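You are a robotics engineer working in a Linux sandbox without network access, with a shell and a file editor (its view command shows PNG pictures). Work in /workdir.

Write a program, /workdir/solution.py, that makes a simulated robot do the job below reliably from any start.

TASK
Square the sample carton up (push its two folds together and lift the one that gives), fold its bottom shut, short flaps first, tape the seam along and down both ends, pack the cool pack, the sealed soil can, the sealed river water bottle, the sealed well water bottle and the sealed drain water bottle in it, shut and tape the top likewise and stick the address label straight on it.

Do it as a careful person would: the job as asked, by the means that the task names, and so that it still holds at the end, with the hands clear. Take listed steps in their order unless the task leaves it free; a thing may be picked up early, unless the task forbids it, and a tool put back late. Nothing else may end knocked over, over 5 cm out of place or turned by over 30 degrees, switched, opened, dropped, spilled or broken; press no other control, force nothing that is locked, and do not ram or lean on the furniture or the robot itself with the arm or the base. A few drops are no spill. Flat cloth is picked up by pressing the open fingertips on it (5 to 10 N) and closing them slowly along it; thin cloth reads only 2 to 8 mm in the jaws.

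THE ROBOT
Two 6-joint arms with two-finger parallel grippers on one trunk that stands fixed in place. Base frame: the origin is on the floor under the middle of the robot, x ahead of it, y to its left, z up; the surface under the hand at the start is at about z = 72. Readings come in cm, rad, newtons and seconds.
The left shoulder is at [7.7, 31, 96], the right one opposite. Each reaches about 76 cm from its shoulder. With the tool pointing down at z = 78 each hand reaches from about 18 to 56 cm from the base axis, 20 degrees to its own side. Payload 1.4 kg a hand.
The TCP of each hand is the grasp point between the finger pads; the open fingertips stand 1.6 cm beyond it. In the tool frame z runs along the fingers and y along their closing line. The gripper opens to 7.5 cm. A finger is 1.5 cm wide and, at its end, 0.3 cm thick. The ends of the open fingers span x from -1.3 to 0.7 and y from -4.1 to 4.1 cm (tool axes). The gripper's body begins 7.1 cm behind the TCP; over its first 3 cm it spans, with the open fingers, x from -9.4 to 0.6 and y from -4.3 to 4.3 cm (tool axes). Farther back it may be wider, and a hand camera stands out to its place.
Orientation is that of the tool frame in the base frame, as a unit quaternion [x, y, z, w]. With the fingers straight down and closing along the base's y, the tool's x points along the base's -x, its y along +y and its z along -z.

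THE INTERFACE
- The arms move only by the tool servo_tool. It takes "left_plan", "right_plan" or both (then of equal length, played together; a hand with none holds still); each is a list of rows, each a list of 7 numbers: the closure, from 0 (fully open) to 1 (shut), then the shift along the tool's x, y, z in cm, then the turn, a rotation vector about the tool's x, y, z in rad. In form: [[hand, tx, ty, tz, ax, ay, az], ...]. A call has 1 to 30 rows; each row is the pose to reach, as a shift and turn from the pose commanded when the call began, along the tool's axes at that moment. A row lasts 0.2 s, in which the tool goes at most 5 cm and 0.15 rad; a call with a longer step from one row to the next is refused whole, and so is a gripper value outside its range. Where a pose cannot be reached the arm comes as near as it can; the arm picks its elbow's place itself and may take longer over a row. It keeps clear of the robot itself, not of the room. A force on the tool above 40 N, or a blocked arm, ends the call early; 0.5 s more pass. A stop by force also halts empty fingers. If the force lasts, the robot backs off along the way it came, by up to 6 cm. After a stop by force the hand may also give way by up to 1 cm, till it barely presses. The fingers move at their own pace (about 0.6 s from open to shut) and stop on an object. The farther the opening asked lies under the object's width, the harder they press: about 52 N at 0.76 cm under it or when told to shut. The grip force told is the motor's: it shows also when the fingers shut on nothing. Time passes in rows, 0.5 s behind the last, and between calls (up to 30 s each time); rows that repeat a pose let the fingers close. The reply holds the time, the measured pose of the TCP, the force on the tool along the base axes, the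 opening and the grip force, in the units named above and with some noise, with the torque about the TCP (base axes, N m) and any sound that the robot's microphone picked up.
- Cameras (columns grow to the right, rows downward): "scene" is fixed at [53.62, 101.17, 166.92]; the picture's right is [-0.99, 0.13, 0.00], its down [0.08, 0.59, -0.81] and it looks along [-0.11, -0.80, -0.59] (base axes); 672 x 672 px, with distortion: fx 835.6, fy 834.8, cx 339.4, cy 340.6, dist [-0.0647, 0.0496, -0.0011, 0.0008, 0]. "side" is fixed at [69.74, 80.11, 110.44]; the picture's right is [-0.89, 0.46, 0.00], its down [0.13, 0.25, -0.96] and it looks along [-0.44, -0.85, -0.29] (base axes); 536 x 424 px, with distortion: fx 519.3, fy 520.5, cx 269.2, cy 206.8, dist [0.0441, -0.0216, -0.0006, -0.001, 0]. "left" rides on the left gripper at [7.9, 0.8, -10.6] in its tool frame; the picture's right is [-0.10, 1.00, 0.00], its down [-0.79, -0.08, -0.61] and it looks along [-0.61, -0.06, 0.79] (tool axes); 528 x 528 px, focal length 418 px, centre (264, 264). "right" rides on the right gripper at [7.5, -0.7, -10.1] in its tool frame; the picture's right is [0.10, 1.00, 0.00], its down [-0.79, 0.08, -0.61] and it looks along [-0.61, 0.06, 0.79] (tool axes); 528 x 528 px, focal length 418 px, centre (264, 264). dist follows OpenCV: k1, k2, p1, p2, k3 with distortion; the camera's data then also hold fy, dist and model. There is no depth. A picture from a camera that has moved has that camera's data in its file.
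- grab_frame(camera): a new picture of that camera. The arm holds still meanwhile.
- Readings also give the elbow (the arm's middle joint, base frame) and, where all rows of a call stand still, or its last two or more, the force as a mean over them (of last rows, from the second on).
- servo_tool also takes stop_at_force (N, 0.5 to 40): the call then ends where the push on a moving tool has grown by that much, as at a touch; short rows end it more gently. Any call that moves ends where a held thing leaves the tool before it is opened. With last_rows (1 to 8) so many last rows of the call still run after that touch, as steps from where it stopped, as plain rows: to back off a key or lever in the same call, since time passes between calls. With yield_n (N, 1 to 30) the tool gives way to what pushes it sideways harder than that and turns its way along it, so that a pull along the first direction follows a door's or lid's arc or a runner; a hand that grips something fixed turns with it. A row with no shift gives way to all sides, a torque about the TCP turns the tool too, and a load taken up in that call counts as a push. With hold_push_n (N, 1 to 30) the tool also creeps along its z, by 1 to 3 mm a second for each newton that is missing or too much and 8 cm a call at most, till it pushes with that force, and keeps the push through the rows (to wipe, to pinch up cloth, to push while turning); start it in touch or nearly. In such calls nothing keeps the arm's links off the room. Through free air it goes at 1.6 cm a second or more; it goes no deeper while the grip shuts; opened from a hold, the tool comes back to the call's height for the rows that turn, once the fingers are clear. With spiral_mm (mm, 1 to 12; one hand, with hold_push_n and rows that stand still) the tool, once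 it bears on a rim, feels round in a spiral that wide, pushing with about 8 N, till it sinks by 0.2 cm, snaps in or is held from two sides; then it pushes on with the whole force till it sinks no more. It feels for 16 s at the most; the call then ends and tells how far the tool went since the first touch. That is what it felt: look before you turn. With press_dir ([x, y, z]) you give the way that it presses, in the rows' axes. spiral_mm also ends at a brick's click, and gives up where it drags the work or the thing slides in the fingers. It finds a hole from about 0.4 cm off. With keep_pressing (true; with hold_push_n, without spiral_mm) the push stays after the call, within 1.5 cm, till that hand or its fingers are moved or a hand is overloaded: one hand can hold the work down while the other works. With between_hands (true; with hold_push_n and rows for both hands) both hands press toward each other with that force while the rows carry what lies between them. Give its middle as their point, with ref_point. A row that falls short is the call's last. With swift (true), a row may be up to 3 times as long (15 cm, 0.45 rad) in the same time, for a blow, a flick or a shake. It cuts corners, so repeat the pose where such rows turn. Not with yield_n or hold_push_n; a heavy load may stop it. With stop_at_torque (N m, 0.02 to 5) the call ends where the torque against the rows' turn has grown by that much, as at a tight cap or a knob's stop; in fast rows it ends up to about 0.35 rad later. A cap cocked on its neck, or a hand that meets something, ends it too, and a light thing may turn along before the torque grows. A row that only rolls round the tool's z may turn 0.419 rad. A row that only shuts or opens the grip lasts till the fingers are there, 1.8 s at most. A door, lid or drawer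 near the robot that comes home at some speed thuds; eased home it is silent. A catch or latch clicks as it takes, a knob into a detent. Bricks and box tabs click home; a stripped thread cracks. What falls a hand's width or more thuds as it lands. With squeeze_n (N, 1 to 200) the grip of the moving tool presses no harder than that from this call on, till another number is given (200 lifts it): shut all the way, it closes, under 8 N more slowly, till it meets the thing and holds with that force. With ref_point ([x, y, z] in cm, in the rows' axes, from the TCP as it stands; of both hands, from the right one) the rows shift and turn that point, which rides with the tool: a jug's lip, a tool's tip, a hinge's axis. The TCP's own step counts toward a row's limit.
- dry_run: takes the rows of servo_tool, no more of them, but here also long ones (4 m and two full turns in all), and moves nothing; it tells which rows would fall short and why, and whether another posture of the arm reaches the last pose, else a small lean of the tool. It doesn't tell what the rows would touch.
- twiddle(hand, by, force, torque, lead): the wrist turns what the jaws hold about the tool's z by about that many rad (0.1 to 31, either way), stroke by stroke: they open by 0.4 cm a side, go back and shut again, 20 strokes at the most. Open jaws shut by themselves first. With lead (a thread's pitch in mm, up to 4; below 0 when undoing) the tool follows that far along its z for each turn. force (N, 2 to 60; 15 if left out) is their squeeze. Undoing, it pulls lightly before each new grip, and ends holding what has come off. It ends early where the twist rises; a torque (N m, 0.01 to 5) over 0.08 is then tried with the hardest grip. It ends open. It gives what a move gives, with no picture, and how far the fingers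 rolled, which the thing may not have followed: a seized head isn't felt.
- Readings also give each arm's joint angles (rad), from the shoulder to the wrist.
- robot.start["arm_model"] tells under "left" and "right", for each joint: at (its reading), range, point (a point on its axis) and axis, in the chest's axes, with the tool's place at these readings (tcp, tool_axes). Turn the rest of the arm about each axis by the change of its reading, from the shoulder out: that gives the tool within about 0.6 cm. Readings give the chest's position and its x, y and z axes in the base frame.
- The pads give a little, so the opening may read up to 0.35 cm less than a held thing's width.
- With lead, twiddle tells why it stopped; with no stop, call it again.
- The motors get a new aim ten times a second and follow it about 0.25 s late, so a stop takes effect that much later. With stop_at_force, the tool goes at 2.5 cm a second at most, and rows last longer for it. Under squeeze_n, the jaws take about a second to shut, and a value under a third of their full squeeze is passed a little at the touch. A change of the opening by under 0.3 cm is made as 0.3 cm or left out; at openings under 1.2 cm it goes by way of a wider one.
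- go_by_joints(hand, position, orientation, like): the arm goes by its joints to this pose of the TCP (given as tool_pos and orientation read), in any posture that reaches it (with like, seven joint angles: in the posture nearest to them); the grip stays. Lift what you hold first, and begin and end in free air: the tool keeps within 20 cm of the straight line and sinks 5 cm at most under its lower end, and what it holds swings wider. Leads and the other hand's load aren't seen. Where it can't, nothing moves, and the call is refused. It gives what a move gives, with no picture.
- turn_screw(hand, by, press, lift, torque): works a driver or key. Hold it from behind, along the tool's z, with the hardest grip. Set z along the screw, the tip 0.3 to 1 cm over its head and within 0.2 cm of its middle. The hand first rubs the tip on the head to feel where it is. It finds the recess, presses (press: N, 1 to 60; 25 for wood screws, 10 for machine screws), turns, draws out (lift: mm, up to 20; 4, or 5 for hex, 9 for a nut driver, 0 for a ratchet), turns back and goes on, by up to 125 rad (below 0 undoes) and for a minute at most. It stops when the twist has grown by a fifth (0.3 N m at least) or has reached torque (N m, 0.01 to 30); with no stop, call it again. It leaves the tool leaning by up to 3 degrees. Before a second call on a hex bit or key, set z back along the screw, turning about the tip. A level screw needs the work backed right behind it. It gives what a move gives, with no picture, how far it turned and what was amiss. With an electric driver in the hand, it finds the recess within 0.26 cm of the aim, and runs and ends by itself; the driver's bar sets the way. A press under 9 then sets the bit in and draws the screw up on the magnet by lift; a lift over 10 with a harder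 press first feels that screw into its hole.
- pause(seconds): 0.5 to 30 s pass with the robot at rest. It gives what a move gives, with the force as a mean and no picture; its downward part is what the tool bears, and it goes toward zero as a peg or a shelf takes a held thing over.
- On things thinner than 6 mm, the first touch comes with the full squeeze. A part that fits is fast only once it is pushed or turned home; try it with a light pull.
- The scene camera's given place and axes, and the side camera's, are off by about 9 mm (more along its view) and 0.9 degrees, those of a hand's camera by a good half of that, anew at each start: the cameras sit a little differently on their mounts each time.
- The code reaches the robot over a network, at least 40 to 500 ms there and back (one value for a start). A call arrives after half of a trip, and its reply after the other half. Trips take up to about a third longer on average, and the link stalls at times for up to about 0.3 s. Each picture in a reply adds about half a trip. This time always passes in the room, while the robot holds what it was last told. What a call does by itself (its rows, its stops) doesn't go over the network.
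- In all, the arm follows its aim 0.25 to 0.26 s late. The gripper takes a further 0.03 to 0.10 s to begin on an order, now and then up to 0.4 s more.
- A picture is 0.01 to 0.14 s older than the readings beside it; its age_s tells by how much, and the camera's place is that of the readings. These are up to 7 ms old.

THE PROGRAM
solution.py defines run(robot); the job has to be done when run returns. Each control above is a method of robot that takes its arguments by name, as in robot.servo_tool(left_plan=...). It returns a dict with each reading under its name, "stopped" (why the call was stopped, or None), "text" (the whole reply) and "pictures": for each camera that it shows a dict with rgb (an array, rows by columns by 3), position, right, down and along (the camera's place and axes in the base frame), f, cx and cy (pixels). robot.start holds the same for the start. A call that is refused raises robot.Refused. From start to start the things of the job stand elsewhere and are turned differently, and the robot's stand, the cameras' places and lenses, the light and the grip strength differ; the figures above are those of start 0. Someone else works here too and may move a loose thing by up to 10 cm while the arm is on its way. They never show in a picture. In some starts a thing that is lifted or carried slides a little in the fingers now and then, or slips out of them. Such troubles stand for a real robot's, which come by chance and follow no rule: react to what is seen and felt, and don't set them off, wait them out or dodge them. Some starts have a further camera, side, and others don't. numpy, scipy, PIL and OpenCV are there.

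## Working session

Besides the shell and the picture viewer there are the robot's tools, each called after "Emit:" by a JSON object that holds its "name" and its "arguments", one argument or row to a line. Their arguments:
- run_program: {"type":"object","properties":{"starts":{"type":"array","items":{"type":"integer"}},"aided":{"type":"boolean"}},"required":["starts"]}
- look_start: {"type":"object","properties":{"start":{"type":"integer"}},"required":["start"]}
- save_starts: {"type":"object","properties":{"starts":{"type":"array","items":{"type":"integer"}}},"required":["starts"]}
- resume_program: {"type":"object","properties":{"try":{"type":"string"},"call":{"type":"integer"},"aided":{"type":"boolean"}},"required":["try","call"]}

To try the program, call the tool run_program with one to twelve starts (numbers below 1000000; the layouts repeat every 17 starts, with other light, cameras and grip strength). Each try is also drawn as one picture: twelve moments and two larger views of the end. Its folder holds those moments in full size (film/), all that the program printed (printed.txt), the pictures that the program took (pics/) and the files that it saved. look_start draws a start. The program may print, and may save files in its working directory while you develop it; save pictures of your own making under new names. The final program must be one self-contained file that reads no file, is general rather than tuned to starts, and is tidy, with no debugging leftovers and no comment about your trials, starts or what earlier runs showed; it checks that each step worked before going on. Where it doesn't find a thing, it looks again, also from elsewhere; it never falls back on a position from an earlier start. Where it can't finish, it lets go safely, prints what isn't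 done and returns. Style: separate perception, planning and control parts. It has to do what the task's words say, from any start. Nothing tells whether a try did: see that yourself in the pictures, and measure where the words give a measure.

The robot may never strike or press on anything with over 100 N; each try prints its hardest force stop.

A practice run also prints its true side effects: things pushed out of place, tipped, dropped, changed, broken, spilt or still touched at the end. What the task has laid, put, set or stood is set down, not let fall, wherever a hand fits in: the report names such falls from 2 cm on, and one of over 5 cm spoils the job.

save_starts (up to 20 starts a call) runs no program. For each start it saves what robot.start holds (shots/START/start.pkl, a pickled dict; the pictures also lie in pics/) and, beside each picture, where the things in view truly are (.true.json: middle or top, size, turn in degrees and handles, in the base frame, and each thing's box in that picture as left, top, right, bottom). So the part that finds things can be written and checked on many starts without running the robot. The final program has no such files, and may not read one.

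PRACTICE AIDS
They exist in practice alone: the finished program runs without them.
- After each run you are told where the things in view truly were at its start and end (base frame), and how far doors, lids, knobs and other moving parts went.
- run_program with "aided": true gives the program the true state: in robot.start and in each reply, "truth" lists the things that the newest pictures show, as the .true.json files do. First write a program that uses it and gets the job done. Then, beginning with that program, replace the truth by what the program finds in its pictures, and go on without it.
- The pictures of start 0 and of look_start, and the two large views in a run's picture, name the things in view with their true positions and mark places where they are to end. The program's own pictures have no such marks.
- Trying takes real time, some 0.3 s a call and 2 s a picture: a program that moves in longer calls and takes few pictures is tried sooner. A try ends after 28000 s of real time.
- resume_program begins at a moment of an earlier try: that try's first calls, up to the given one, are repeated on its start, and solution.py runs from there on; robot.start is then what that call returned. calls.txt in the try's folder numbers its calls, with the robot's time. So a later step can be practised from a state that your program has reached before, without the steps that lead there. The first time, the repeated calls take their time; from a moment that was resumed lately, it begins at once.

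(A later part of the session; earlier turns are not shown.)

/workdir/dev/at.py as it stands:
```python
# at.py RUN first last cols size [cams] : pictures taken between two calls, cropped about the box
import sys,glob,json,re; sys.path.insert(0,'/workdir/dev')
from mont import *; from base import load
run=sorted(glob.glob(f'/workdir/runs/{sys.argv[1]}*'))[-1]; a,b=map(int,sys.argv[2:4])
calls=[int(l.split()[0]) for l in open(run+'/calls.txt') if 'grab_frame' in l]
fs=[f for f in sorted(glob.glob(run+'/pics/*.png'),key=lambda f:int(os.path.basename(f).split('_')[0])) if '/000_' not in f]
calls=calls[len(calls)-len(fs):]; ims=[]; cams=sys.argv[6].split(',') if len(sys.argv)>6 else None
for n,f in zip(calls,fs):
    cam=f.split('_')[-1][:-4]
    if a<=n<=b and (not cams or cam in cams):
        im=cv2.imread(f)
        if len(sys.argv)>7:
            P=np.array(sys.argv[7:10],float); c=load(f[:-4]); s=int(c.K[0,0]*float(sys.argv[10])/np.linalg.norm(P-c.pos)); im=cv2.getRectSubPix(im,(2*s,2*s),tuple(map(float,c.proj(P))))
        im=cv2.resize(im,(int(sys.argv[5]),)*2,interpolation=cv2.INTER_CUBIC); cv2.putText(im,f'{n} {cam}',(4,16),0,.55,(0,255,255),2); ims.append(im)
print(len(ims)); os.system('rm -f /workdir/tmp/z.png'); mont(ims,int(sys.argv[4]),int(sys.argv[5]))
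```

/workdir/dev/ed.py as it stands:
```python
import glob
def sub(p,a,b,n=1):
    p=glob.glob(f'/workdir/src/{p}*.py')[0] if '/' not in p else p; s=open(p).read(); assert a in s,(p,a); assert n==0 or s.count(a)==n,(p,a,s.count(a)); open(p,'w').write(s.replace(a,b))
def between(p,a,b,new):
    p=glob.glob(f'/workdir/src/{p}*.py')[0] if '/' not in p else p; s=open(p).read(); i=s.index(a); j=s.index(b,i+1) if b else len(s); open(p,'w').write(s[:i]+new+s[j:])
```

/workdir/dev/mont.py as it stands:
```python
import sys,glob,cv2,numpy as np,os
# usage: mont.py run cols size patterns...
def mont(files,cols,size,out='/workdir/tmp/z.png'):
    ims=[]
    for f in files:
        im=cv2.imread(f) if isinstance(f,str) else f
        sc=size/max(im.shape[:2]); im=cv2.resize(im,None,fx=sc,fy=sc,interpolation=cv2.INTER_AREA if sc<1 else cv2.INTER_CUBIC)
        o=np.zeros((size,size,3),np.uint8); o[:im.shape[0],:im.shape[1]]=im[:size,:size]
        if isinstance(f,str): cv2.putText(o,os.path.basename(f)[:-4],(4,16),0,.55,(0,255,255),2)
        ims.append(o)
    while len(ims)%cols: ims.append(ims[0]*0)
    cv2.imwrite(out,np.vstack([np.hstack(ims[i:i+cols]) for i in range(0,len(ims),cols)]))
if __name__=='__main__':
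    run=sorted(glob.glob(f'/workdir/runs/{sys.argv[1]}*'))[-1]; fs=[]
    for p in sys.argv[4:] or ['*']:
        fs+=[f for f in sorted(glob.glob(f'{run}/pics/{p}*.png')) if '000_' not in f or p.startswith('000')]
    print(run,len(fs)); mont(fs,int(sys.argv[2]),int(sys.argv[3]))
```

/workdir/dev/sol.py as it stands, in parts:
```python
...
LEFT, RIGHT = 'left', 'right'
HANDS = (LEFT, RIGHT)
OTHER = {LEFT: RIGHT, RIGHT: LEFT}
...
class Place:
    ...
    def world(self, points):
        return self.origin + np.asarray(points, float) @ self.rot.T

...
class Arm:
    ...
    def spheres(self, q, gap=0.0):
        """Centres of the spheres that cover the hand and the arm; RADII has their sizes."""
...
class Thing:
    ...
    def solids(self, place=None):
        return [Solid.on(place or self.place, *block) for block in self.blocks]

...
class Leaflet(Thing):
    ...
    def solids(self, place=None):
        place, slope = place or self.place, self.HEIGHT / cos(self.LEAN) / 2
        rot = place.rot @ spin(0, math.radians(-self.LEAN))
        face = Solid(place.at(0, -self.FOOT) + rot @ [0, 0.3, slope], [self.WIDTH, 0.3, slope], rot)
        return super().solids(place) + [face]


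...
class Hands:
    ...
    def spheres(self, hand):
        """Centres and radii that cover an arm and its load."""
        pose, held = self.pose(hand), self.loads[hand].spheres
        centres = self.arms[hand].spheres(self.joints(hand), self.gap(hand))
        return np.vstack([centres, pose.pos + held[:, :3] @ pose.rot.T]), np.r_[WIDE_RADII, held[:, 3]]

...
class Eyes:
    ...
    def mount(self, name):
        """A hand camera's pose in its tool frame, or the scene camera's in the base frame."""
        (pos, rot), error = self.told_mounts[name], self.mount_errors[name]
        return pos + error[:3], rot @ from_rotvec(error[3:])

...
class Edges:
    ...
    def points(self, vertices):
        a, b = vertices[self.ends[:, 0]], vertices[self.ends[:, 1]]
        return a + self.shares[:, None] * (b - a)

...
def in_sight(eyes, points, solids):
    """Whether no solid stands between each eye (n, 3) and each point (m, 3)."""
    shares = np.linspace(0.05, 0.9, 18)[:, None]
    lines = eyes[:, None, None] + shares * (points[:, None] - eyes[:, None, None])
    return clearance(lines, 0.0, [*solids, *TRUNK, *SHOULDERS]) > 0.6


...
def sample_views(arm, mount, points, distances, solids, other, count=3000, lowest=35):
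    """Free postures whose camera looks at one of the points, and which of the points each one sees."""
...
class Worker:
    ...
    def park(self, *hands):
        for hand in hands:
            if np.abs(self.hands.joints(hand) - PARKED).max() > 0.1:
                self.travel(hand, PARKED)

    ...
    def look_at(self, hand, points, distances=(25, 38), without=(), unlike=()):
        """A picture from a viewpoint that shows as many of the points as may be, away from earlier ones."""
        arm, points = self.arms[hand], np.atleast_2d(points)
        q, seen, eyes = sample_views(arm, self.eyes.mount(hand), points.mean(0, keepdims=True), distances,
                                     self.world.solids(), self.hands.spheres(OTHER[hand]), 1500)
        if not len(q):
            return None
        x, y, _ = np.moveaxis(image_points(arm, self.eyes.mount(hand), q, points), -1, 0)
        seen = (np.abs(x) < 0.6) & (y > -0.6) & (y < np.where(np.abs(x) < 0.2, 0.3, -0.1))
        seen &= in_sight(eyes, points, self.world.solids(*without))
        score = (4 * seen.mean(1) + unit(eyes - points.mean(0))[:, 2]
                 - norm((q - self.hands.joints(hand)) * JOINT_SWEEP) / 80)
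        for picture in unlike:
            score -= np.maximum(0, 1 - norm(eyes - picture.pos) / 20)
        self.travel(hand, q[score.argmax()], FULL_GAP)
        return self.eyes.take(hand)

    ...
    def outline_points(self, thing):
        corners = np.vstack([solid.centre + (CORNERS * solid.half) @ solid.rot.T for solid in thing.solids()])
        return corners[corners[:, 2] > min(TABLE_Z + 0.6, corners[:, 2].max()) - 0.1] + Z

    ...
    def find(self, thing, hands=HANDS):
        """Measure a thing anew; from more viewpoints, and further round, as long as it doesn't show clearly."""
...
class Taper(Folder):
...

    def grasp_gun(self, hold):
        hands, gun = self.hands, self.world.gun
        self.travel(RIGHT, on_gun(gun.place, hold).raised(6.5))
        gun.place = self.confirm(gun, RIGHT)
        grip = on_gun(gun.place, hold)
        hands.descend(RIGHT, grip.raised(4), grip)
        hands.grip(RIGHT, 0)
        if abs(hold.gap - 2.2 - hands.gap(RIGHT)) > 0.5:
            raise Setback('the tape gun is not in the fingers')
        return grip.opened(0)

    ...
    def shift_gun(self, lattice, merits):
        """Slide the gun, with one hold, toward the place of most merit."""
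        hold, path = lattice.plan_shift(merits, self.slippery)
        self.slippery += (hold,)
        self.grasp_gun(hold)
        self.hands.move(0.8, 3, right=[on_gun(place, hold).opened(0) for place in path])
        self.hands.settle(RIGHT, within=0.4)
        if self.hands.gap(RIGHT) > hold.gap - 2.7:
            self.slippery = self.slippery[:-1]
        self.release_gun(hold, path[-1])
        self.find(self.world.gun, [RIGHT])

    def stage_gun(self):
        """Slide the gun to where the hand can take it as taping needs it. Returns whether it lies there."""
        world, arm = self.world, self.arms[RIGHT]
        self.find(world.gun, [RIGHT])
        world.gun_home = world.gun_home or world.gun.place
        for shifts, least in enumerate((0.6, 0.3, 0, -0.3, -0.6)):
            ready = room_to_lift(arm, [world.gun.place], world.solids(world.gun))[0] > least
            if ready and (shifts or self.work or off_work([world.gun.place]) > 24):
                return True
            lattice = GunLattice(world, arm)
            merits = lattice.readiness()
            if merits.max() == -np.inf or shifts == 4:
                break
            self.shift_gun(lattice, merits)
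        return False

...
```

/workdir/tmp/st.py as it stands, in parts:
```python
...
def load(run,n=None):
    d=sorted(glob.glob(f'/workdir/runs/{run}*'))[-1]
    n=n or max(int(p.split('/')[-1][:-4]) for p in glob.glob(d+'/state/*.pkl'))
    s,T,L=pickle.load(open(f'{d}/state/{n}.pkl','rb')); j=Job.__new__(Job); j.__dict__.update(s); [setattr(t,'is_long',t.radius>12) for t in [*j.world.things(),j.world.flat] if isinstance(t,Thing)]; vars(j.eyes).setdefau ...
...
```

View /workdir/tmp/z.png

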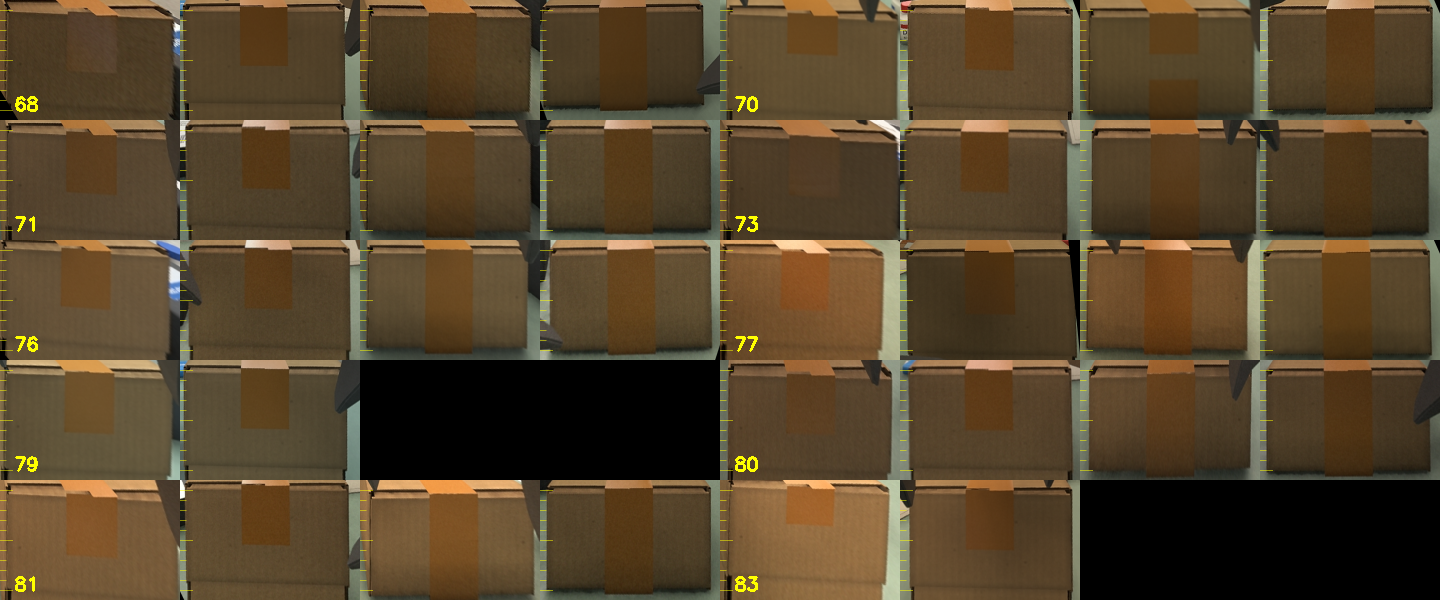

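```bash
cd /workdir; grep -v "^#" runs/141_start78/log.txt | cut -c1-420 | head -12; python3 dev/at.py 141_start78 46 56 3 480; dev/show make_gun under_beam Survey
```

```text
{'leafl': [0.92, 0.78], 'carto': [1.18, 0.85], 'addre': [0.83, 0.93], 'tape ': [0.66, 0.41], 'river': [0.97, 1.0], 'well ': [0.96, 0.96], 'drain': [0.98, 0.96], 'cool ': [0.8, 0.93], 'soil ': [0.9, 0.91]} 0.8670885758416118
   off
== checkpoint 46 1 find everything on the table  cpu=20 t=111
   find tape gun [ 11.5 -36.7 326.2] err [-0.2 -0.1  1.2] [0.66, 0.41]
Setback while trying to make room: the tape gun is not to be seen
   box  [  32.     1.4 -128.3    0.3   -0.    -0.    -0.3   -0.4] err [-0.7  0.1  0.7 -1.7 -0.  -0.  -0.3 -0.4] (np.float64(0.712707182320442), 2)
   find carton [  31.9    1.5 -128.8] err [-0.8  0.2  0.2] [1.18, 0.9]
   find tape gun [ 11.5 -36.7 326.2] err [-0.2 -0.1  1.2] [0.66, 0.41]
Setback while trying to make room: the tape gun is not to be seen
   box  [  31.9    1.7 -128.4    1.9   -0.    -0.    -0.6   -1.3] err [-0.8  0.4  0.6 -0.1 -0.  -0.  -0.6 -1.3] (np.float64(0.7692307692307693), 2)
   find carton [  31.9    1.5 -128.6] err [-0.8  0.2  0.4] [1.16, 0.93]
   find tape gun [ 11.5 -36.7 326.2] err [-0.2 -0.1  1.2] [0.66, 0.41]
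6
# b_things.py
def make_gun():
    """The tape gun on its side; u runs from the handle to the head."""
    pattern = [(ring(*ROLL[:2], (1.5, 3.0), 5.3), {RED}), (ring(*ROLL[:2], (4.5, 4.7), 5.3), {CARD}),
               (patch((-14, -4.5), (-1.7, -1.7), 4.2, 1.0), {RED}), (ring(*ROLLER[:2], (0.5,), 5.0), DULL),
               (np.vstack([ring(*ROLLER[:2], (2.6,), 4.0)[[0, 6, 7]], ring(*ROLL[:2], (7.0,), 4.0)[1:4]]), {TABLE, PALE})]
    outlines = [([drum(*ROLL[:2], 3.75, (5.3,))], {RED}, {CARD}),
                ([cuboid((-15.2, -3.5), (-2.7, -0.7), (1.5, 4.3))], {RED}, {TABLE}),
                ([drum(*ROLL[:2], 5.35, (0.5, 5.3))], {CARD}, {TABLE}),
                ([drum(*ROLLER[:2], ROLLER_RADIUS, (0.4, 5.4))], DULL, {TABLE, PALE})]
    blocks = [((-15.4, -2), (-2.8, -0.6), (0, 4.5), 0), ((3.3, 3.3), (0.9, 0.9), (0, 5.8), 5.35),
              ((8, 15.4), (-6.3, -1.5), (0, 5.6), 0)]
    return Thing('tape gun', pattern, outlines, blocks, 360)
# d_perception.py
def under_beam(points):
    """Whether places on the table lie under the beam that carries the arms."""
    return (np.abs(points[..., 0] - 3.85) < 11.85) & (np.abs(points[..., 1]) < 43.3)
# d_perception.py
class Survey:
    """What a set of pictures shows on level planes over a square of the table."""
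    CELL = 0.4
    def __init__(self, pictures, middle, reach):
        self.pictures, self.planes = pictures, {}
        self.corner, self.size = np.asarray(middle[:2]) - reach, int(2 * reach / self.CELL) + 1
        self.points = self.CELL * np.stack(np.indices((self.size, self.size)), -1) + self.corner
    def votes(self, height, wanted):
        """From -1 to 1 for each cell: whether the pictures show these classes there. Steep views count most."""
        if height not in self.planes:
            points = np.dstack([self.points, np.full(self.points.shape[:2], TABLE_Z + height)])
            classes = np.array([picture.classes_at(points) for picture in self.pictures], np.uint8)
            weights = np.float32([unit(picture.pos - points)[..., 2] ** 4 for picture in self.pictures]) * (classes != HIDDEN)
            self.planes[height] = classes, weights / np.maximum(weights.sum(0), 1e-6)
        classes, weights = self.planes[height]
        return np.where(among(classes, wanted), weights, -weights).sum(0)
    def search(self, thing, yaws=None, allowed=None):
        """The place where the thing's pattern fits best, and how well, up to 1."""
        if yaws is None:
            yaws = np.arange(0, thing.period, 6) if thing.period else [0]
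        pad = int(34 / self.CELL)
        maps = [np.pad(self.votes(points[0, 2], wanted), pad) for points, wanted in thing.pattern]
        covered = np.pad(np.float32(under_beam(self.points) & thing.is_long), pad)
        best = None, -1.0
        for yaw in yaws:
            score, hidden = np.zeros((2, self.size, self.size), np.float32)
            for (points, _), votes in zip(thing.pattern, maps):
                shifts = pad + np.rint(points @ spin(2, math.radians(yaw)).T / self.CELL).astype(int)
                windows = [np.s_[i:i + self.size, j:j + self.size] for i, j, _ in shifts]
                score += sum(votes[window] for window in windows) / len(windows)
                hidden += sum(covered[window] for window in windows[::3]) / len(windows[::3])
            score = cv2.blur(score, (3, 3)) / (len(maps) - np.minimum(hidden, 0.35 * len(maps)))
            if allowed is not None:
                score[~allowed] = -1
            cell = np.unravel_index(score.argmax(), score.shape)
            if score[cell] > best[1]:
                best = Place(*self.points[cell], yaw), float(score[cell])
        return best
```

View /workdir/tmp/z.png

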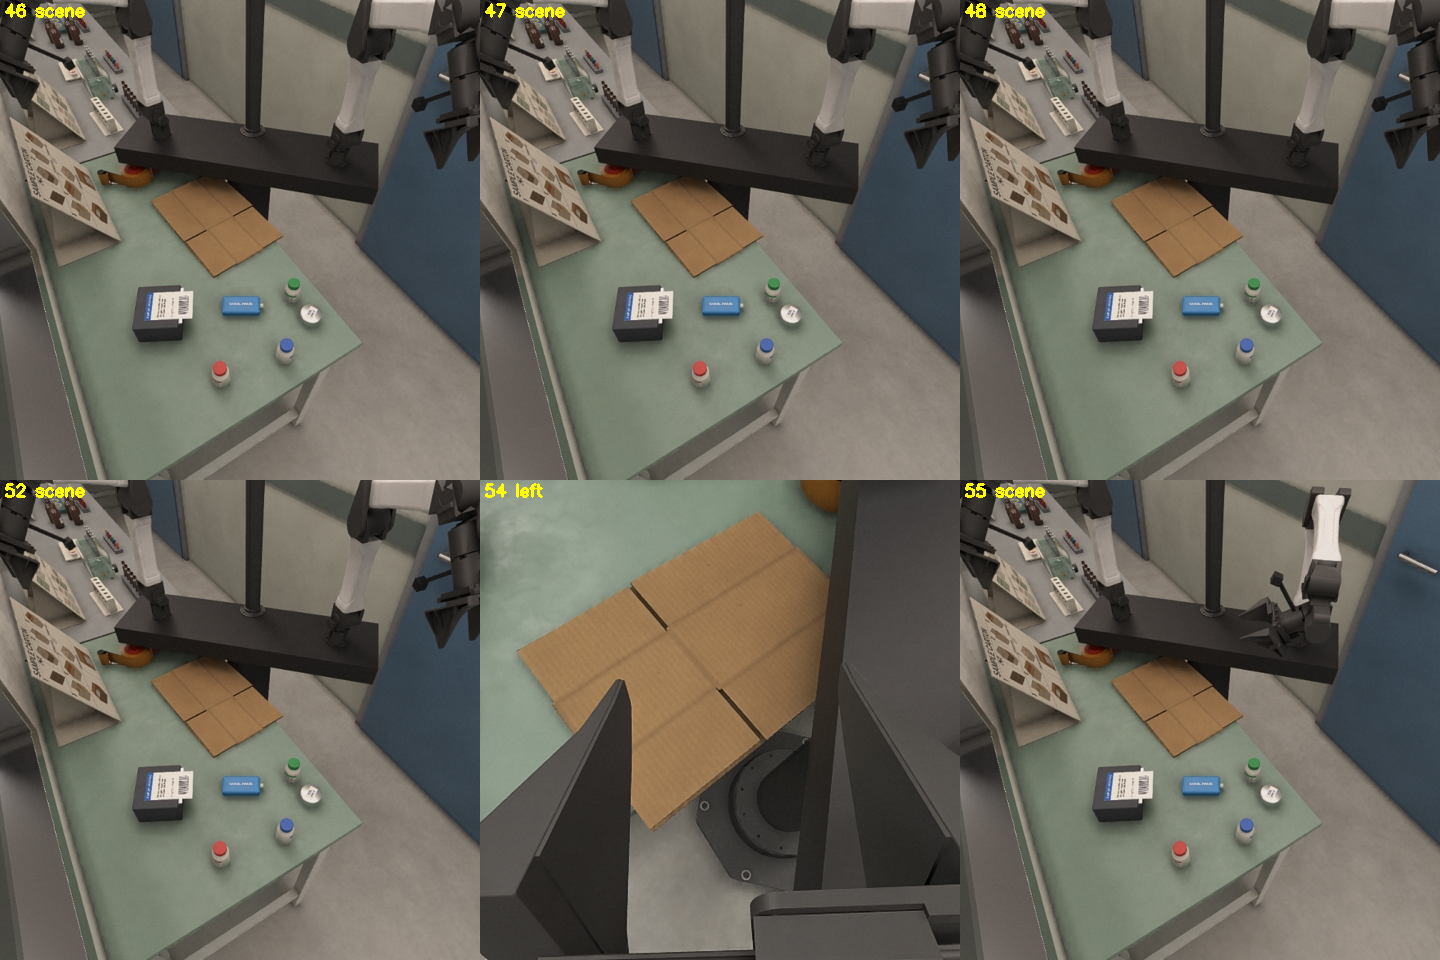

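```bash
cd /workdir/tmp; cat > k5.py <<'EOF'
from st import *
j,T=load('141_start78',46); w=j.world; g=w.gun; arm=j.arms[RIGHT]
P=j.outline_points(g); print(g.radius,P.mean(0))
for hand in HANDS:
  arm=j.arms[hand]
  for d,n,low in (((28,40),1500,35),((28,40),8000,35),((18,60),8000,35),((18,60),8000,20)):
    t=time.time(); q,seen,eyes=sample_views(arm,j.eyes.mount(hand),P.mean(0,keepdims=True),d,w.solids(),j.hands.spheres(OTHER[hand]),n,low)
    s=in_sight(eyes,P,w.solids(g)).mean(1) if len(q) else np.zeros(0)
    print(hand,d,n,low,len(q),round(time.time()-t,2),[(eyes[i].round(),round(s[i],2)) for i in np.argsort(-s)[:3]])
EOF
python3 k5.py; cat ../src/g_gun.py; ../dev/show GUN_HOLDS on_gun GUN_GRIP; grep -n "GUN_HOLDS\|GUN_GRIP" ../src/f_motions.py
```

```text
16.638810053606598 [ 12.4 -39.1  78.3]
left (28, 40) 1500 35 1 0.01 [(array([ 18., -15., 103.]), np.float64(0.25))]
left (28, 40) 8000 35 36 0.08 [(array([ 31., -18., 104.]), np.float64(0.67)), (array([ 33., -16., 101.]), np.float64(0.67)), (array([ 35., -18., 101.]), np.float64(0.67))]
left (18, 60) 8000 35 77 0.05 [(array([ 32.,   2., 112.]), np.float64(0.67)), (array([ 35.,  -9., 110.]), np.float64(0.67)), (array([ 33.,  -6., 115.]), np.float64(0.67))]
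left (18, 60) 8000 20 108 0.09 [(array([ 37., -23.,  92.]), np.float64(0.67)), (array([ 34.,  -8., 109.]), np.float64(0.67)), (array([32.,  0., 97.]), np.float64(0.67))]
right (28, 40) 1500 35 1 0.02 [(array([ 16., -52., 103.]), np.float64(0.33))]
right (28, 40) 8000 35 0 0.1 []
right (18, 60) 8000 35 13 0.13 [(array([ 15., -42., 105.]), np.float64(0.33)), (array([ 14., -41., 105.]), np.float64(0.33)), (array([ 24., -35., 101.]), np.float64(0.33))]
right (18, 60) 8000 20 3 0.11 [(array([ 13., -37., 105.]), np.float64(0.33)), (array([  8., -41., 104.]), np.float64(0.25)), (array([ 12., -46., 104.]), np.float64(0.25))]


# ---- shifting the tape gun

WORK_AREA = np.array([45, -8, TABLE_Z])


def room_at_gun(arm, hold, places, solids, lifts=(0, 6), **conditions):
    """The room for the hand that holds the gun at these places, and over them."""
    rots = np.array([place.rot for place in places])
    pos = np.array([place.origin for place in places]) + rots @ (hold.pos + GUN_MID * Z)
    return np.min([ease(arm, pos + lift * Z, rots @ hold.rot, hold.gap, solids, **conditions) for lift in lifts], 0)


def room_to_lift(arm, places, solids):
    """The room for taking the gun as it is held for taping."""
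    return np.minimum(room_at_gun(arm, GUN_GRIP, places, solids, (0,)),
                      room_at_gun(arm, GUN_GRIP, places, solids, (4, 9, 14), held=HELD_GUN.spheres))


def gun_spheres(places):
    return np.array([place.world(GUN_SPHERES[:, :3] + GUN_MID * Z) for place in places])


def gun_fits(world, places):
    """Whether the gun may lie at these places: on the table, and no nearer to anything than it is."""
    rooms = clearance(gun_spheres([world.gun.place, *places]), GUN_SPHERES[:, 3], world.solids(world.gun))
    plate = np.array([place.world([[-3, -2, 0], [-3, 2, 0], [12, -4, 0], [4, 4, 0]]) for place in places])
    return (rooms[1:] > min(1.8, rooms[0] - 0.2)) & (world.table.inset(plate).min(-1) > 0)


def off_work(places):
    return norm(gun_spheres(places) - WORK_AREA).min(-1)


def misplacement(place, home):
    """1 where a thing begins to be out of place."""
    return max(place.distance(home) / 5, abs(wrap(place.yaw - home.yaw)) / 30)


class GunLattice:
    """The places to which the gun might be slid, in even steps from where it lies."""

    STEP, COUNTS = np.array([1.5, 1.5, 7.5]), (14, 14, 14)

    def __init__(self, world, arm):
        self.arm, self.home, self.solids = arm, world.gun_home, world.solids(world.gun)
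        steps = grid(*(np.arange(-count, count + 1) for count in self.COUNTS))
        places = [Place(*numbers) for numbers in world.gun.place.numbers + steps * self.STEP]
        here = ~steps.any(1)
        kept = here | (gun_fits(world, places) & [place.distance(self.home) < 19 for place in places])
        self.places, self.start = list(itertools.compress(places, kept)), np.flatnonzero(here[kept])[0]
        self.index = np.where(kept, np.cumsum(kept) - 1, -1).reshape(2 * np.array(self.COUNTS) + 1)
        self.misplacement = np.array([misplacement(place, self.home) for place in self.places])

    def neighbours(self):
        """For each kind of step: its length, the places that it leads from, and those that it leads to."""
        framed = np.pad(self.index, 1, constant_values=-1)
        for step in grid(*[(-1, 0, 1)] * 3).astype(int):
            other = np.roll(framed, step, (0, 1, 2))
            both = (framed >= 0) & (other >= 0)
            if step.any():
                yield norm(step), framed[both], other[both]

    def readiness(self):
        """The merits of the places for taking the gun as taping needs it: near its own, and off the work area."""
        rooms = room_to_lift(self.arm, self.places, self.solids)
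        worst = rooms.copy()
        for length, here, there in self.neighbours():
            if length == 1:
                worst[here] = np.minimum(worst[here], rooms[there])
        rooms, off = np.minimum(0.7 * rooms + 0.3 * np.maximum(worst, -3), 2.2), off_work(self.places)
        return np.where((rooms > -0.4) & (off > 20), 1.5 * rooms + np.minimum(off, 30) / 4 - self.misplacement, -np.inf)

    def plan_shift(self, merits, slippery=()):
        """The first hold on the easiest way to the best place, and the places through which it slides the gun."""
        def strain(room):
            return np.where(room > -1.2, np.maximum(0, 1.5 - room) ** 2, np.inf)

        count, steps, links = len(self.places), list(self.neighbours()), []
        for layer, hold in enumerate(GUN_HOLDS, 1):
            low, high = (room_at_gun(self.arm, hold, self.places, self.solids, (lift,)) for lift in (0, 6))
            free, sliding = np.arange(count), 0.04 + 0.03 * strain(low)
            taking = 0.8 + 0.015 * layer + 0.1 * strain(np.minimum(low, high)) + slippery.count(hold)
            links.append((taking, free, free + layer * count))
            links += [(length * (sliding[here] + sliding[there]) / 2, here + layer * count, there + layer * count)
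                      for length, here, there in steps]
        cost, here, there = map(np.concatenate, zip(*links))
        able = np.isfinite(cost)
        graph = csr_matrix((cost[able], (here[able], there[able])), shape=[count * (1 + len(GUN_HOLDS))] * 2)
        costs, before = dijkstra(graph, directed=False, indices=self.start, return_predecessors=True)
        merits = np.where(np.arange(count) == self.start, -np.inf, merits - costs[:count])
        if merits.max() == -np.inf:
            raise Setback('no way to shift the tape gun')
        way = [merits.argmax()]
        while way[0] != self.start:
            way.insert(0, before[way[0]])
        leg = list(itertools.takewhile(lambda node: node >= count, way[1:]))
        return GUN_HOLDS[leg[0] // count - 1], [self.places[node % count] for node in leg]
# f_motions.py
def on_gun(place, hold):
    return Target(place.world(hold.pos + GUN_MID * Z), place.rot @ hold.rot, hold.gap)
257:GUN_GRIP = Target([-5.2, -1.7, -0.6], aim(0, 75, 180), 4.4)         # in the gun's frame
263:    holds = [Target(GUN_GRIP.pos - back * X, rot, GUN_GRIP.gap) for back in range(9)]
269:GUN_HOLDS = [hold for dip, rolls in ((90, (0,)), (75, (0, 180)), (60, (0,))) for head in (0, 180) for roll in rolls
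284:HELD_ROLLER = in_hand(GUN_GRIP, ROLLER)
285:HELD_GUN = Load(4.0, in_hand(GUN_GRIP, 2.5 * X), np.c_[in_hand(GUN_GRIP, GUN_SPHERES[:, :3]), GUN_SPHERES[:, 3]])
297:    target = Target.tip(box.place.at(u, 0, box.top + height), axes @ GUN_GRIP.rot, 0, HELD_ROLLER)
```

```bash
cd /workdir/dev; grep -n "find(.*gun" ../src/*.py; python3 - <<'EOF'
from ed import *
sub('j_',"""        q, seen, eyes = sample_views(arm, self.eyes.mount(hand), points.mean(0, keepdims=True), distances,
                                     self.world.solids(), self.hands.spheres(OTHER[hand]), 1500)
        if not len(q):
            return None
""","""        for count, widening in ((1500, 1), (40000, (0.7, 1.3))):
            q, _, eyes = sample_views(arm, self.eyes.mount(hand), points.mean(0, keepdims=True),
                                      np.multiply(distances, widening), self.world.solids(),
                                      self.hands.spheres(OTHER[hand]), count)
            if len(q) > 7:
                break
        if not len(q):
            return None
""")
sub('n_',"self.find(self.world.gun, [RIGHT])","self.find_gun()")
sub('n_',"self.find(world.gun, [RIGHT])","self.find_gun()",2)
sub('n_',"""    def grasp_gun(self, hold):""","""    def find_gun(self):
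        self.find(self.world.gun)
        self.park(LEFT)

    def grasp_gun(self, hold):""")
EOF
./build; cd ..; sed -n '/checkpoint 206/,/checkpoint 364/p' runs/141_start75/log.txt | grep -v "roll:\|park:" | cut -c1-165 | head -120; grep "^F " runs/141_start75/log.txt
```

```text
../src/n_tape.py:40:        self.find(self.world.gun, [RIGHT])
../src/n_tape.py:45:        self.find(world.gun, [RIGHT])
../src/n_tape.py:61:        self.find(world.gun, [RIGHT])
== checkpoint 206 6 fold the long bottom flaps  cpu=1 t=496
#209 look_at:2469 R 35,-27,99 e-0.0,0.1,-0.2 a1 g7.5 
   find tape gun [ 44.2 -33.6  48.7] err [0.1 0.9 0.7] [0.91, 0.62]
#211 approach:2427 L 41,-0,102 e-0.1,0.1,-0.1 a0 g5.5 
#212 approach:2427 R 36,-12,101 e-0.1,0.1,-0.1 a1 g0.0 
#213 approach:2427 R 36,-12,101 e-0.1,0.1,-0.1 a1 g0.0 
#217 shut_longs:3058 L 41,-0,97 e-0.2,0.1,0.0 a0 g5.5 | R 36,-12,96 e-0.0,0.1,-0.2 a0 g0.0 
#218 shut_longs:3059 L 36,-2,91 e0.5,-0.8,0.3 a2 g5.5 F-0,-0,-7 | R 39,-10,91 e-0.2,0.2,-0.2 a1 g0.0 F0,0,-7 
   T [32.4, -11.2, 85.1] yaw -60 tilt 90 | Bb=90 Fb=90
#219 bear_down:781 L 37,-3,91 e0.0,-0.2,0.5 a1 g5.5 F0,0,-16 
#220 shut_longs:3064 R 38,-17,96 e-0.0,0.0,-0.1 a0 g0.0 
#222 look_at:2469 R 30,-21,111 e-0.1,-0.1,0.2 a1 g7.5 
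   T [32.4, -11.2, 85.1] yaw -60 tilt 90 | Ft=2
   box  [ 39.4  -6.5 -61.2  89.9  90.   90.4  90.   90.4] err [-0.2  0.9 -1.2  2.3  0.   0.1  0.   0.1] (np.float64(0.6686746987951807), 2)
#224 grasp_gun:3081 R 38,-26,93 e-0.4,0.3,0.3 a4 g4.4 
#225 grasp_gun:3081 R 42,-38,79 e-0.1,0.1,-0.0 a0 g4.4 
#228 descend:802 R 43,-38,74 e-0.1,0.0,-0.1 a0 g4.4 
#229 descend:804 R 43,-38,73 e-0.1,0.0,-0.1 a0 g4.4 
#230 grasp_gun:3085 R 43,-38,73 e-0.1,0.0,-0.1 a0 g2.2 
#231 take_gun:3137 R 43,-38,86 e-0.0,-0.0,-0.3 a1 g2.2 | roller 26.8,6.5,-2.8 
Setback while trying to tape the bottom: no room for the hand
#233 let_go:3477 L 37,-3,91 e0.2,-0.3,0.7 a1 g5.6 | R 43,-38,86 e-0.0,-0.1,-0.2 a1 g2.2 | roller 26.8,6.5,-2.7 
   T [32.7, -11.5, 85.1] yaw -60 tilt 90 | Bb=84 Fb=84
#234 withdraw:2434 L 37,-3,91 e0.5,-0.5,0.9 a2 g7.2 
   T [32.9, -11.7, 85.1] yaw -60 tilt 90 | Bb=81 Fb=81
#235 withdraw:2442 L 35,-0,94 e0.3,-0.1,0.2 a1 g7.2 
   T [32.3, -10.6, 85.1] yaw -60 tilt 90 | Bb=53 Fb=53
#236 withdraw:2442 L 35,-0,100 e-0.0,0.1,-0.3 a0 g7.2 
#237 withdraw:2442 L 35,-0,106 e0.2,0.1,-0.0 a0 g7.2 
#239 lay_gun:3151 R 43,-38,86 e0.1,-0.1,-0.1 a1 g2.2 | roller 26.8,6.6,-2.6 
#240 lay_gun:3152 R 43,-38,75 e-0.0,-0.2,0.1 a1 g2.2 | roller 26.9,6.4,-12.9 
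#241 lay_gun:3153 R 43,-38,72 e-0.1,-0.1,0.2 a1 g2.2 F0,0,-4 | roller 26.7,6.4,-15.5 
#242 release_gun:3092 R 43,-38,72 e-0.2,-0.0,0.1 a1 g4.4 
#243 release_gun:3093 R 43,-38,80 e-0.0,-0.1,-0.0 a1 g4.4 
#246 look_at:2469 R 23,-16,111 e0.1,0.1,-0.2 a0 g7.5 
#248 look_at:2469 L 28,10,119 e-0.1,0.1,-0.0 a0 g7.5 
   box  [ 39.4  -6.9 -59.4  87.5  90.7  82.3  83.9  54.9] err [-0.1 -0.2  0.6 -0.6  1.9 29.2 -5.   1.7] (np.float64(0.6003861003861004), 3)
#252 look_at:2469 R 36,-28,101 e0.0,0.1,-0.2 a1 g7.5 
   find tape gun [ 44.2 -33.5  48. ] err [0.2 1.1 1. ] [0.94, 0.62]
#254 approach:2427 L 38,-2,100 e-0.1,0.1,-0.2 a0 g5.6 
#255 approach:2427 R 36,-12,101 e-0.1,0.0,-0.2 a0 g0.0 
#259 shut_longs:3058 L 38,-2,95 e0.3,-0.2,0.6 a1 g5.6 | R 36,-12,96 e-0.1,0.1,-0.1 a0 g0.0 
   T [32.3, -10.6, 85.1] yaw -60 tilt 90 | Bb=57
#260 shut_longs:3059 L 36,-2,91 e1.1,-0.7,0.5 a3 g5.6 F-0,-0,-7 | R 39,-11,91 e-0.1,-0.0,-0.2 a1 g0.0 F0,0,-7 
   T [30.4, -11.7, 85.1] yaw -54 tilt 90 | Bb=85 Fb=90
#261 bear_down:781 L 37,-3,91 e0.2,-0.1,0.5 a1 g5.6 F0,0,-15 
   T [30.4, -11.7, 85.1] yaw -54 tilt 90 | Bb=89
#262 shut_longs:3064 R 38,-17,96 e0.0,-0.0,-0.0 a0 g0.0 
#264 look_at:2469 R 26,-18,109 e0.0,-0.1,-0.1 a0 g7.5 
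   box  [ 37.   -6.4 -55.3  90.7  89.7  90.6  89.9  87.8] err [-0.2  0.7 -1.3  2.9 -0.3  1.7 -0.1 -2.5] (np.float64(0.7353760445682451), 2)
#266 grasp_gun:3081 R 42,-38,79 e-0.0,-0.0,0.1 a0 g4.4 
#269 descend:802 R 43,-38,74 e-0.2,0.1,-0.0 a0 g4.4 
#270 descend:804 R 43,-38,73 e-0.1,0.0,0.0 a0 g4.4 
#271 grasp_gun:3085 R 43,-38,73 e-0.1,-0.1,0.0 a1 g2.2 
#272 take_gun:3137 R 43,-38,86 e-0.2,-0.1,-0.2 a1 g2.2 | roller 28.9,5.4,-2.8 
#273 tape_seam:3238 R 51,-27,105 e-0.2,0.1,-0.3 a1 g2.2 | roller 18.8,-1.7,-3.7 
#274 tape_seam:3238 R 49,-19,105 e-0.2,0.3,-0.3 a1 g2.2 | roller 16.6,-0.2,-5.0 
   T [30.4, -11.7, 85.1] yaw -54 tilt 90 | Bb=90
#289 tape_seam:3242 L 38,3,92 e-0.0,0.1,-0.1 a0 g0.0 
#290 tape_seam:3242 L 38,3,92 e-0.0,0.1,-0.1 a0 g0.0 
#291 tape_seam:3243 L 38,3,90 e0.1,-0.2,0.6 a1 g0.0 F0,0,-3 
#292 bear_down:781 L 38,3,90 e0.1,-0.1,0.8 a2 g0.0 F0,0,-16 
Setback while trying to tape the bottom: right hand out of reach, approached as far as the arm can
#306 let_go:3477 L 38,3,90 e-0.1,0.1,0.1 a1 g0.0 | R 23,18,98 e-0.0,0.1,-0.2 a1 g2.2 | roller -10.0,0.4,0.5 STOP right hand out of reach, approached as far as the ar
#307 withdraw:2442 R 23,18,98 e-0.0,0.0,0.1 a0 g2.2 | roller -10.1,0.4,0.5 STOP right hand out of reach, approached as far as the arm can right hand out of reach, ap
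#308 withdraw:2442 R 23,18,104 e-0.0,-0.0,-6.0 a0 g2.2 | roller -10.1,0.4,0.5 STOP right hand out of reach, approached as far as the arm can right hand out of reach,
#309 withdraw:2442 R 23,18,104 e-0.1,-0.7,-0.5 a8 g2.2 | roller -10.6,0.3,3.7 
#310 withdraw:2434 L 37,3,90 e-0.3,-0.1,0.3 a1 g1.5 
   T [30.8, -11.4, 85.1] yaw -54 tilt 90 |
#311 withdraw:2442 L 36,7,92 e-1.0,0.4,-1.3 a5 g1.5  heard: snap
   T [29.6, -8.0, 87.6] yaw -53 tilt 91 |
#312 withdraw:2442 L 36,7,98 e-2.4,1.6,-7.0 a19 g1.6 
   T [28.1, -7.6, 85.1] yaw -55 tilt 90 |
#313 withdraw:2442 L 36,7,104 e-0.8,0.4,-7.6 a19 g1.6 
#314 withdraw:2442 L 36,7,110 e0.5,-0.8,-8.2 a20 g1.6 
#316 anchor left [ 0.1  0.4 -0.4] None 
#317 lay_gun:3151 R 55,-17,113 e0.2,-1.0,-7.1 a10 g2.2 | roller 28.2,-7.4,7.2 
#318 lay_gun:3151 R 54,-37,90 e1.1,2.8,-7.5 a10 g2.2 | roller 17.6,6.8,-16.6 
#319 lay_gun:3151 R 43,-38,86 e-0.4,3.4,-9.4 a8 g2.2 | roller 25.8,7.0,-10.8 
#320 lay_gun:3151 R 43,-38,86 e-0.4,1.4,-8.0 a5 g2.2 | roller 27.5,6.0,-9.6 
#321 lay_gun:3152 R 43,-38,75 e3.7,2.9,-2.5 a14 g2.2 | roller 28.3,9.2,-10.9 
#322 lay_gun:3153 R 43,-38,72 e5.1,3.9,0.6 a20 g2.2 F0,0,-4 | roller 28.6,10.2,-9.0 STOP stopped in row 15 (right hand): the force on the tool passed its limit at 40
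Setback while trying to tape the bottom: stopped in row 15 (right hand): the force on the tool passed its limit at 40 N (the readings are from after the stop); the c
#324 let_go:3477 L 37,52,111 e-0.1,0.1,-0.0 a0 g1.6 | R 48,-35,73 e0.0,-1.3,0.0 a2 g2.2 | roller 29.4,9.6,-8.9 
#325 withdraw:2442 R 48,-35,73 e0.0,-1.3,0.0 a2 g2.2 | roller 29.4,9.6,-8.9 
#326 withdraw:2442 R 48,-35,79 e0.0,-1.7,0.5 a3 g2.2 | roller 29.7,9.5,-2.8 
#327 withdraw:2434 L 37,52,111 e-0.1,0.1,-0.0 a0 g3.2 
#328 lay_gun:3151 R 43,-38,86 e-0.2,0.2,-0.7 a1 g2.2 | roller 28.4,5.6,-3.5 
#329 lay_gun:3151 R 43,-38,86 e-0.1,-0.0,-0.2 a1 g2.2 | roller 28.5,5.5,-2.8 
#330 lay_gun:3152 R 43,-38,75 e1.4,-0.1,1.1 a4 g2.2 | roller 29.3,6.5,-10.5 
#331 lay_gun:3153 R 43,-38,72 e2.2,0.2,1.7 a8 g2.2 F0,0,-4 | roller 29.4,7.0,-11.6 
#332 release_gun:3092 R 43,-38,72 e0.8,-0.5,0.2 a2 g4.4 
#333 release_gun:3093 R 43,-38,80 e0.1,-0.2,-0.0 a1 g4.4 
#335 anchor right [-0.2 -0.2  0.5] None 
#337 look_at:2469 R 22,-11,113 e-0.2,0.1,0.1 a1 g7.5 
   box  [ 34.6  -3.3 -55.2  91.2  91.9 102.9  90.   90. ] err [-0.4 -0.1 -0.2  3.5  1.9 12.6  0.  -0.3] (np.float64(0.731404958677686), 2)
#341 look_at:2469 R 38,-28,101 e-0.1,-0.0,-0.1 a1 g7.5 
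#342 look_at:2469 R 40,-28,101 e-0.1,0.0,-0.2 a1 g7.5 
   find tape gun [ 46.6 -33.8  45. ] err [0.5 0.6 1. ] [0.75, 0.53]
#346 approach:2427 L 31,1,97 e-0.3,0.0,-0.1 a0 g5.6 
#347 approach:2427 R 34,-7,98 e-0.1,-0.1,-0.0 a0 g0.0 
#351 shut_longs:3058 L 31,1,92 e-0.4,-0.0,-0.1 a0 g5.6 | R 34,-7,93 e-0.3,0.1,0.0 a0 g0.0 
#352 shut_longs:3059 L 31,1,91 e0.3,-0.3,0.2 a2 g5.6 F-0,-0,-7 | R 34,-7,91 e-0.1,0.1,-0.2 a0 g0.0 F0,0,-7 
   T [28.4, -8.0, 85.1] yaw -55 tilt 90 |
#353 bear_down:781 L 31,1,91 e0.0,-0.1,0.4 a1 g5.6 F0,0,-16 
#354 shut_longs:3064 R 34,-13,96 e0.1,-0.0,-0.1 a0 g0.0 
#356 look_at:2469 R 28,-19,107 e-0.1,0.0,-0.1 a0 g7.5 
   box  [ 35.   -3.5 -56.3  92.   90.   90.4  90.1  89.3] err [-0.3  0.2 -1.3  5.   0.   0.1  0.1 -1. ] (np.float64(0.81), 2)
#358 grasp_gun:3081 R 45,-38,79 e-0.0,0.1,0.0 a0 g4.4 
#361 descend:802 R 45,-38,74 e-0.2,0.0,-0.1 a0 g4.4 
#362 descend:804 R 45,-38,73 e-0.2,-0.0,0.0 a0 g4.4 
#363 grasp_gun:3085 R 45,-38,73 e-0.1,-0.0,-0.0 a0 g2.2 
#364 take_gun:3137 R 45,-38,86 e-0.1,-0.0,-0.1 a1 g2.2 | roller 34.0,7.7,-2.7 
Setback while trying to tape the bottom: no room for the hand
   off
== checkpoint 364 6 tape the bottom FAILED cpu=12 t=851
F [  43.   -2. -111.] W [ 40.  -8. -60.] gun [ 44.8 -34.   48.7] [ 44.5 -27.   11.4]
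```

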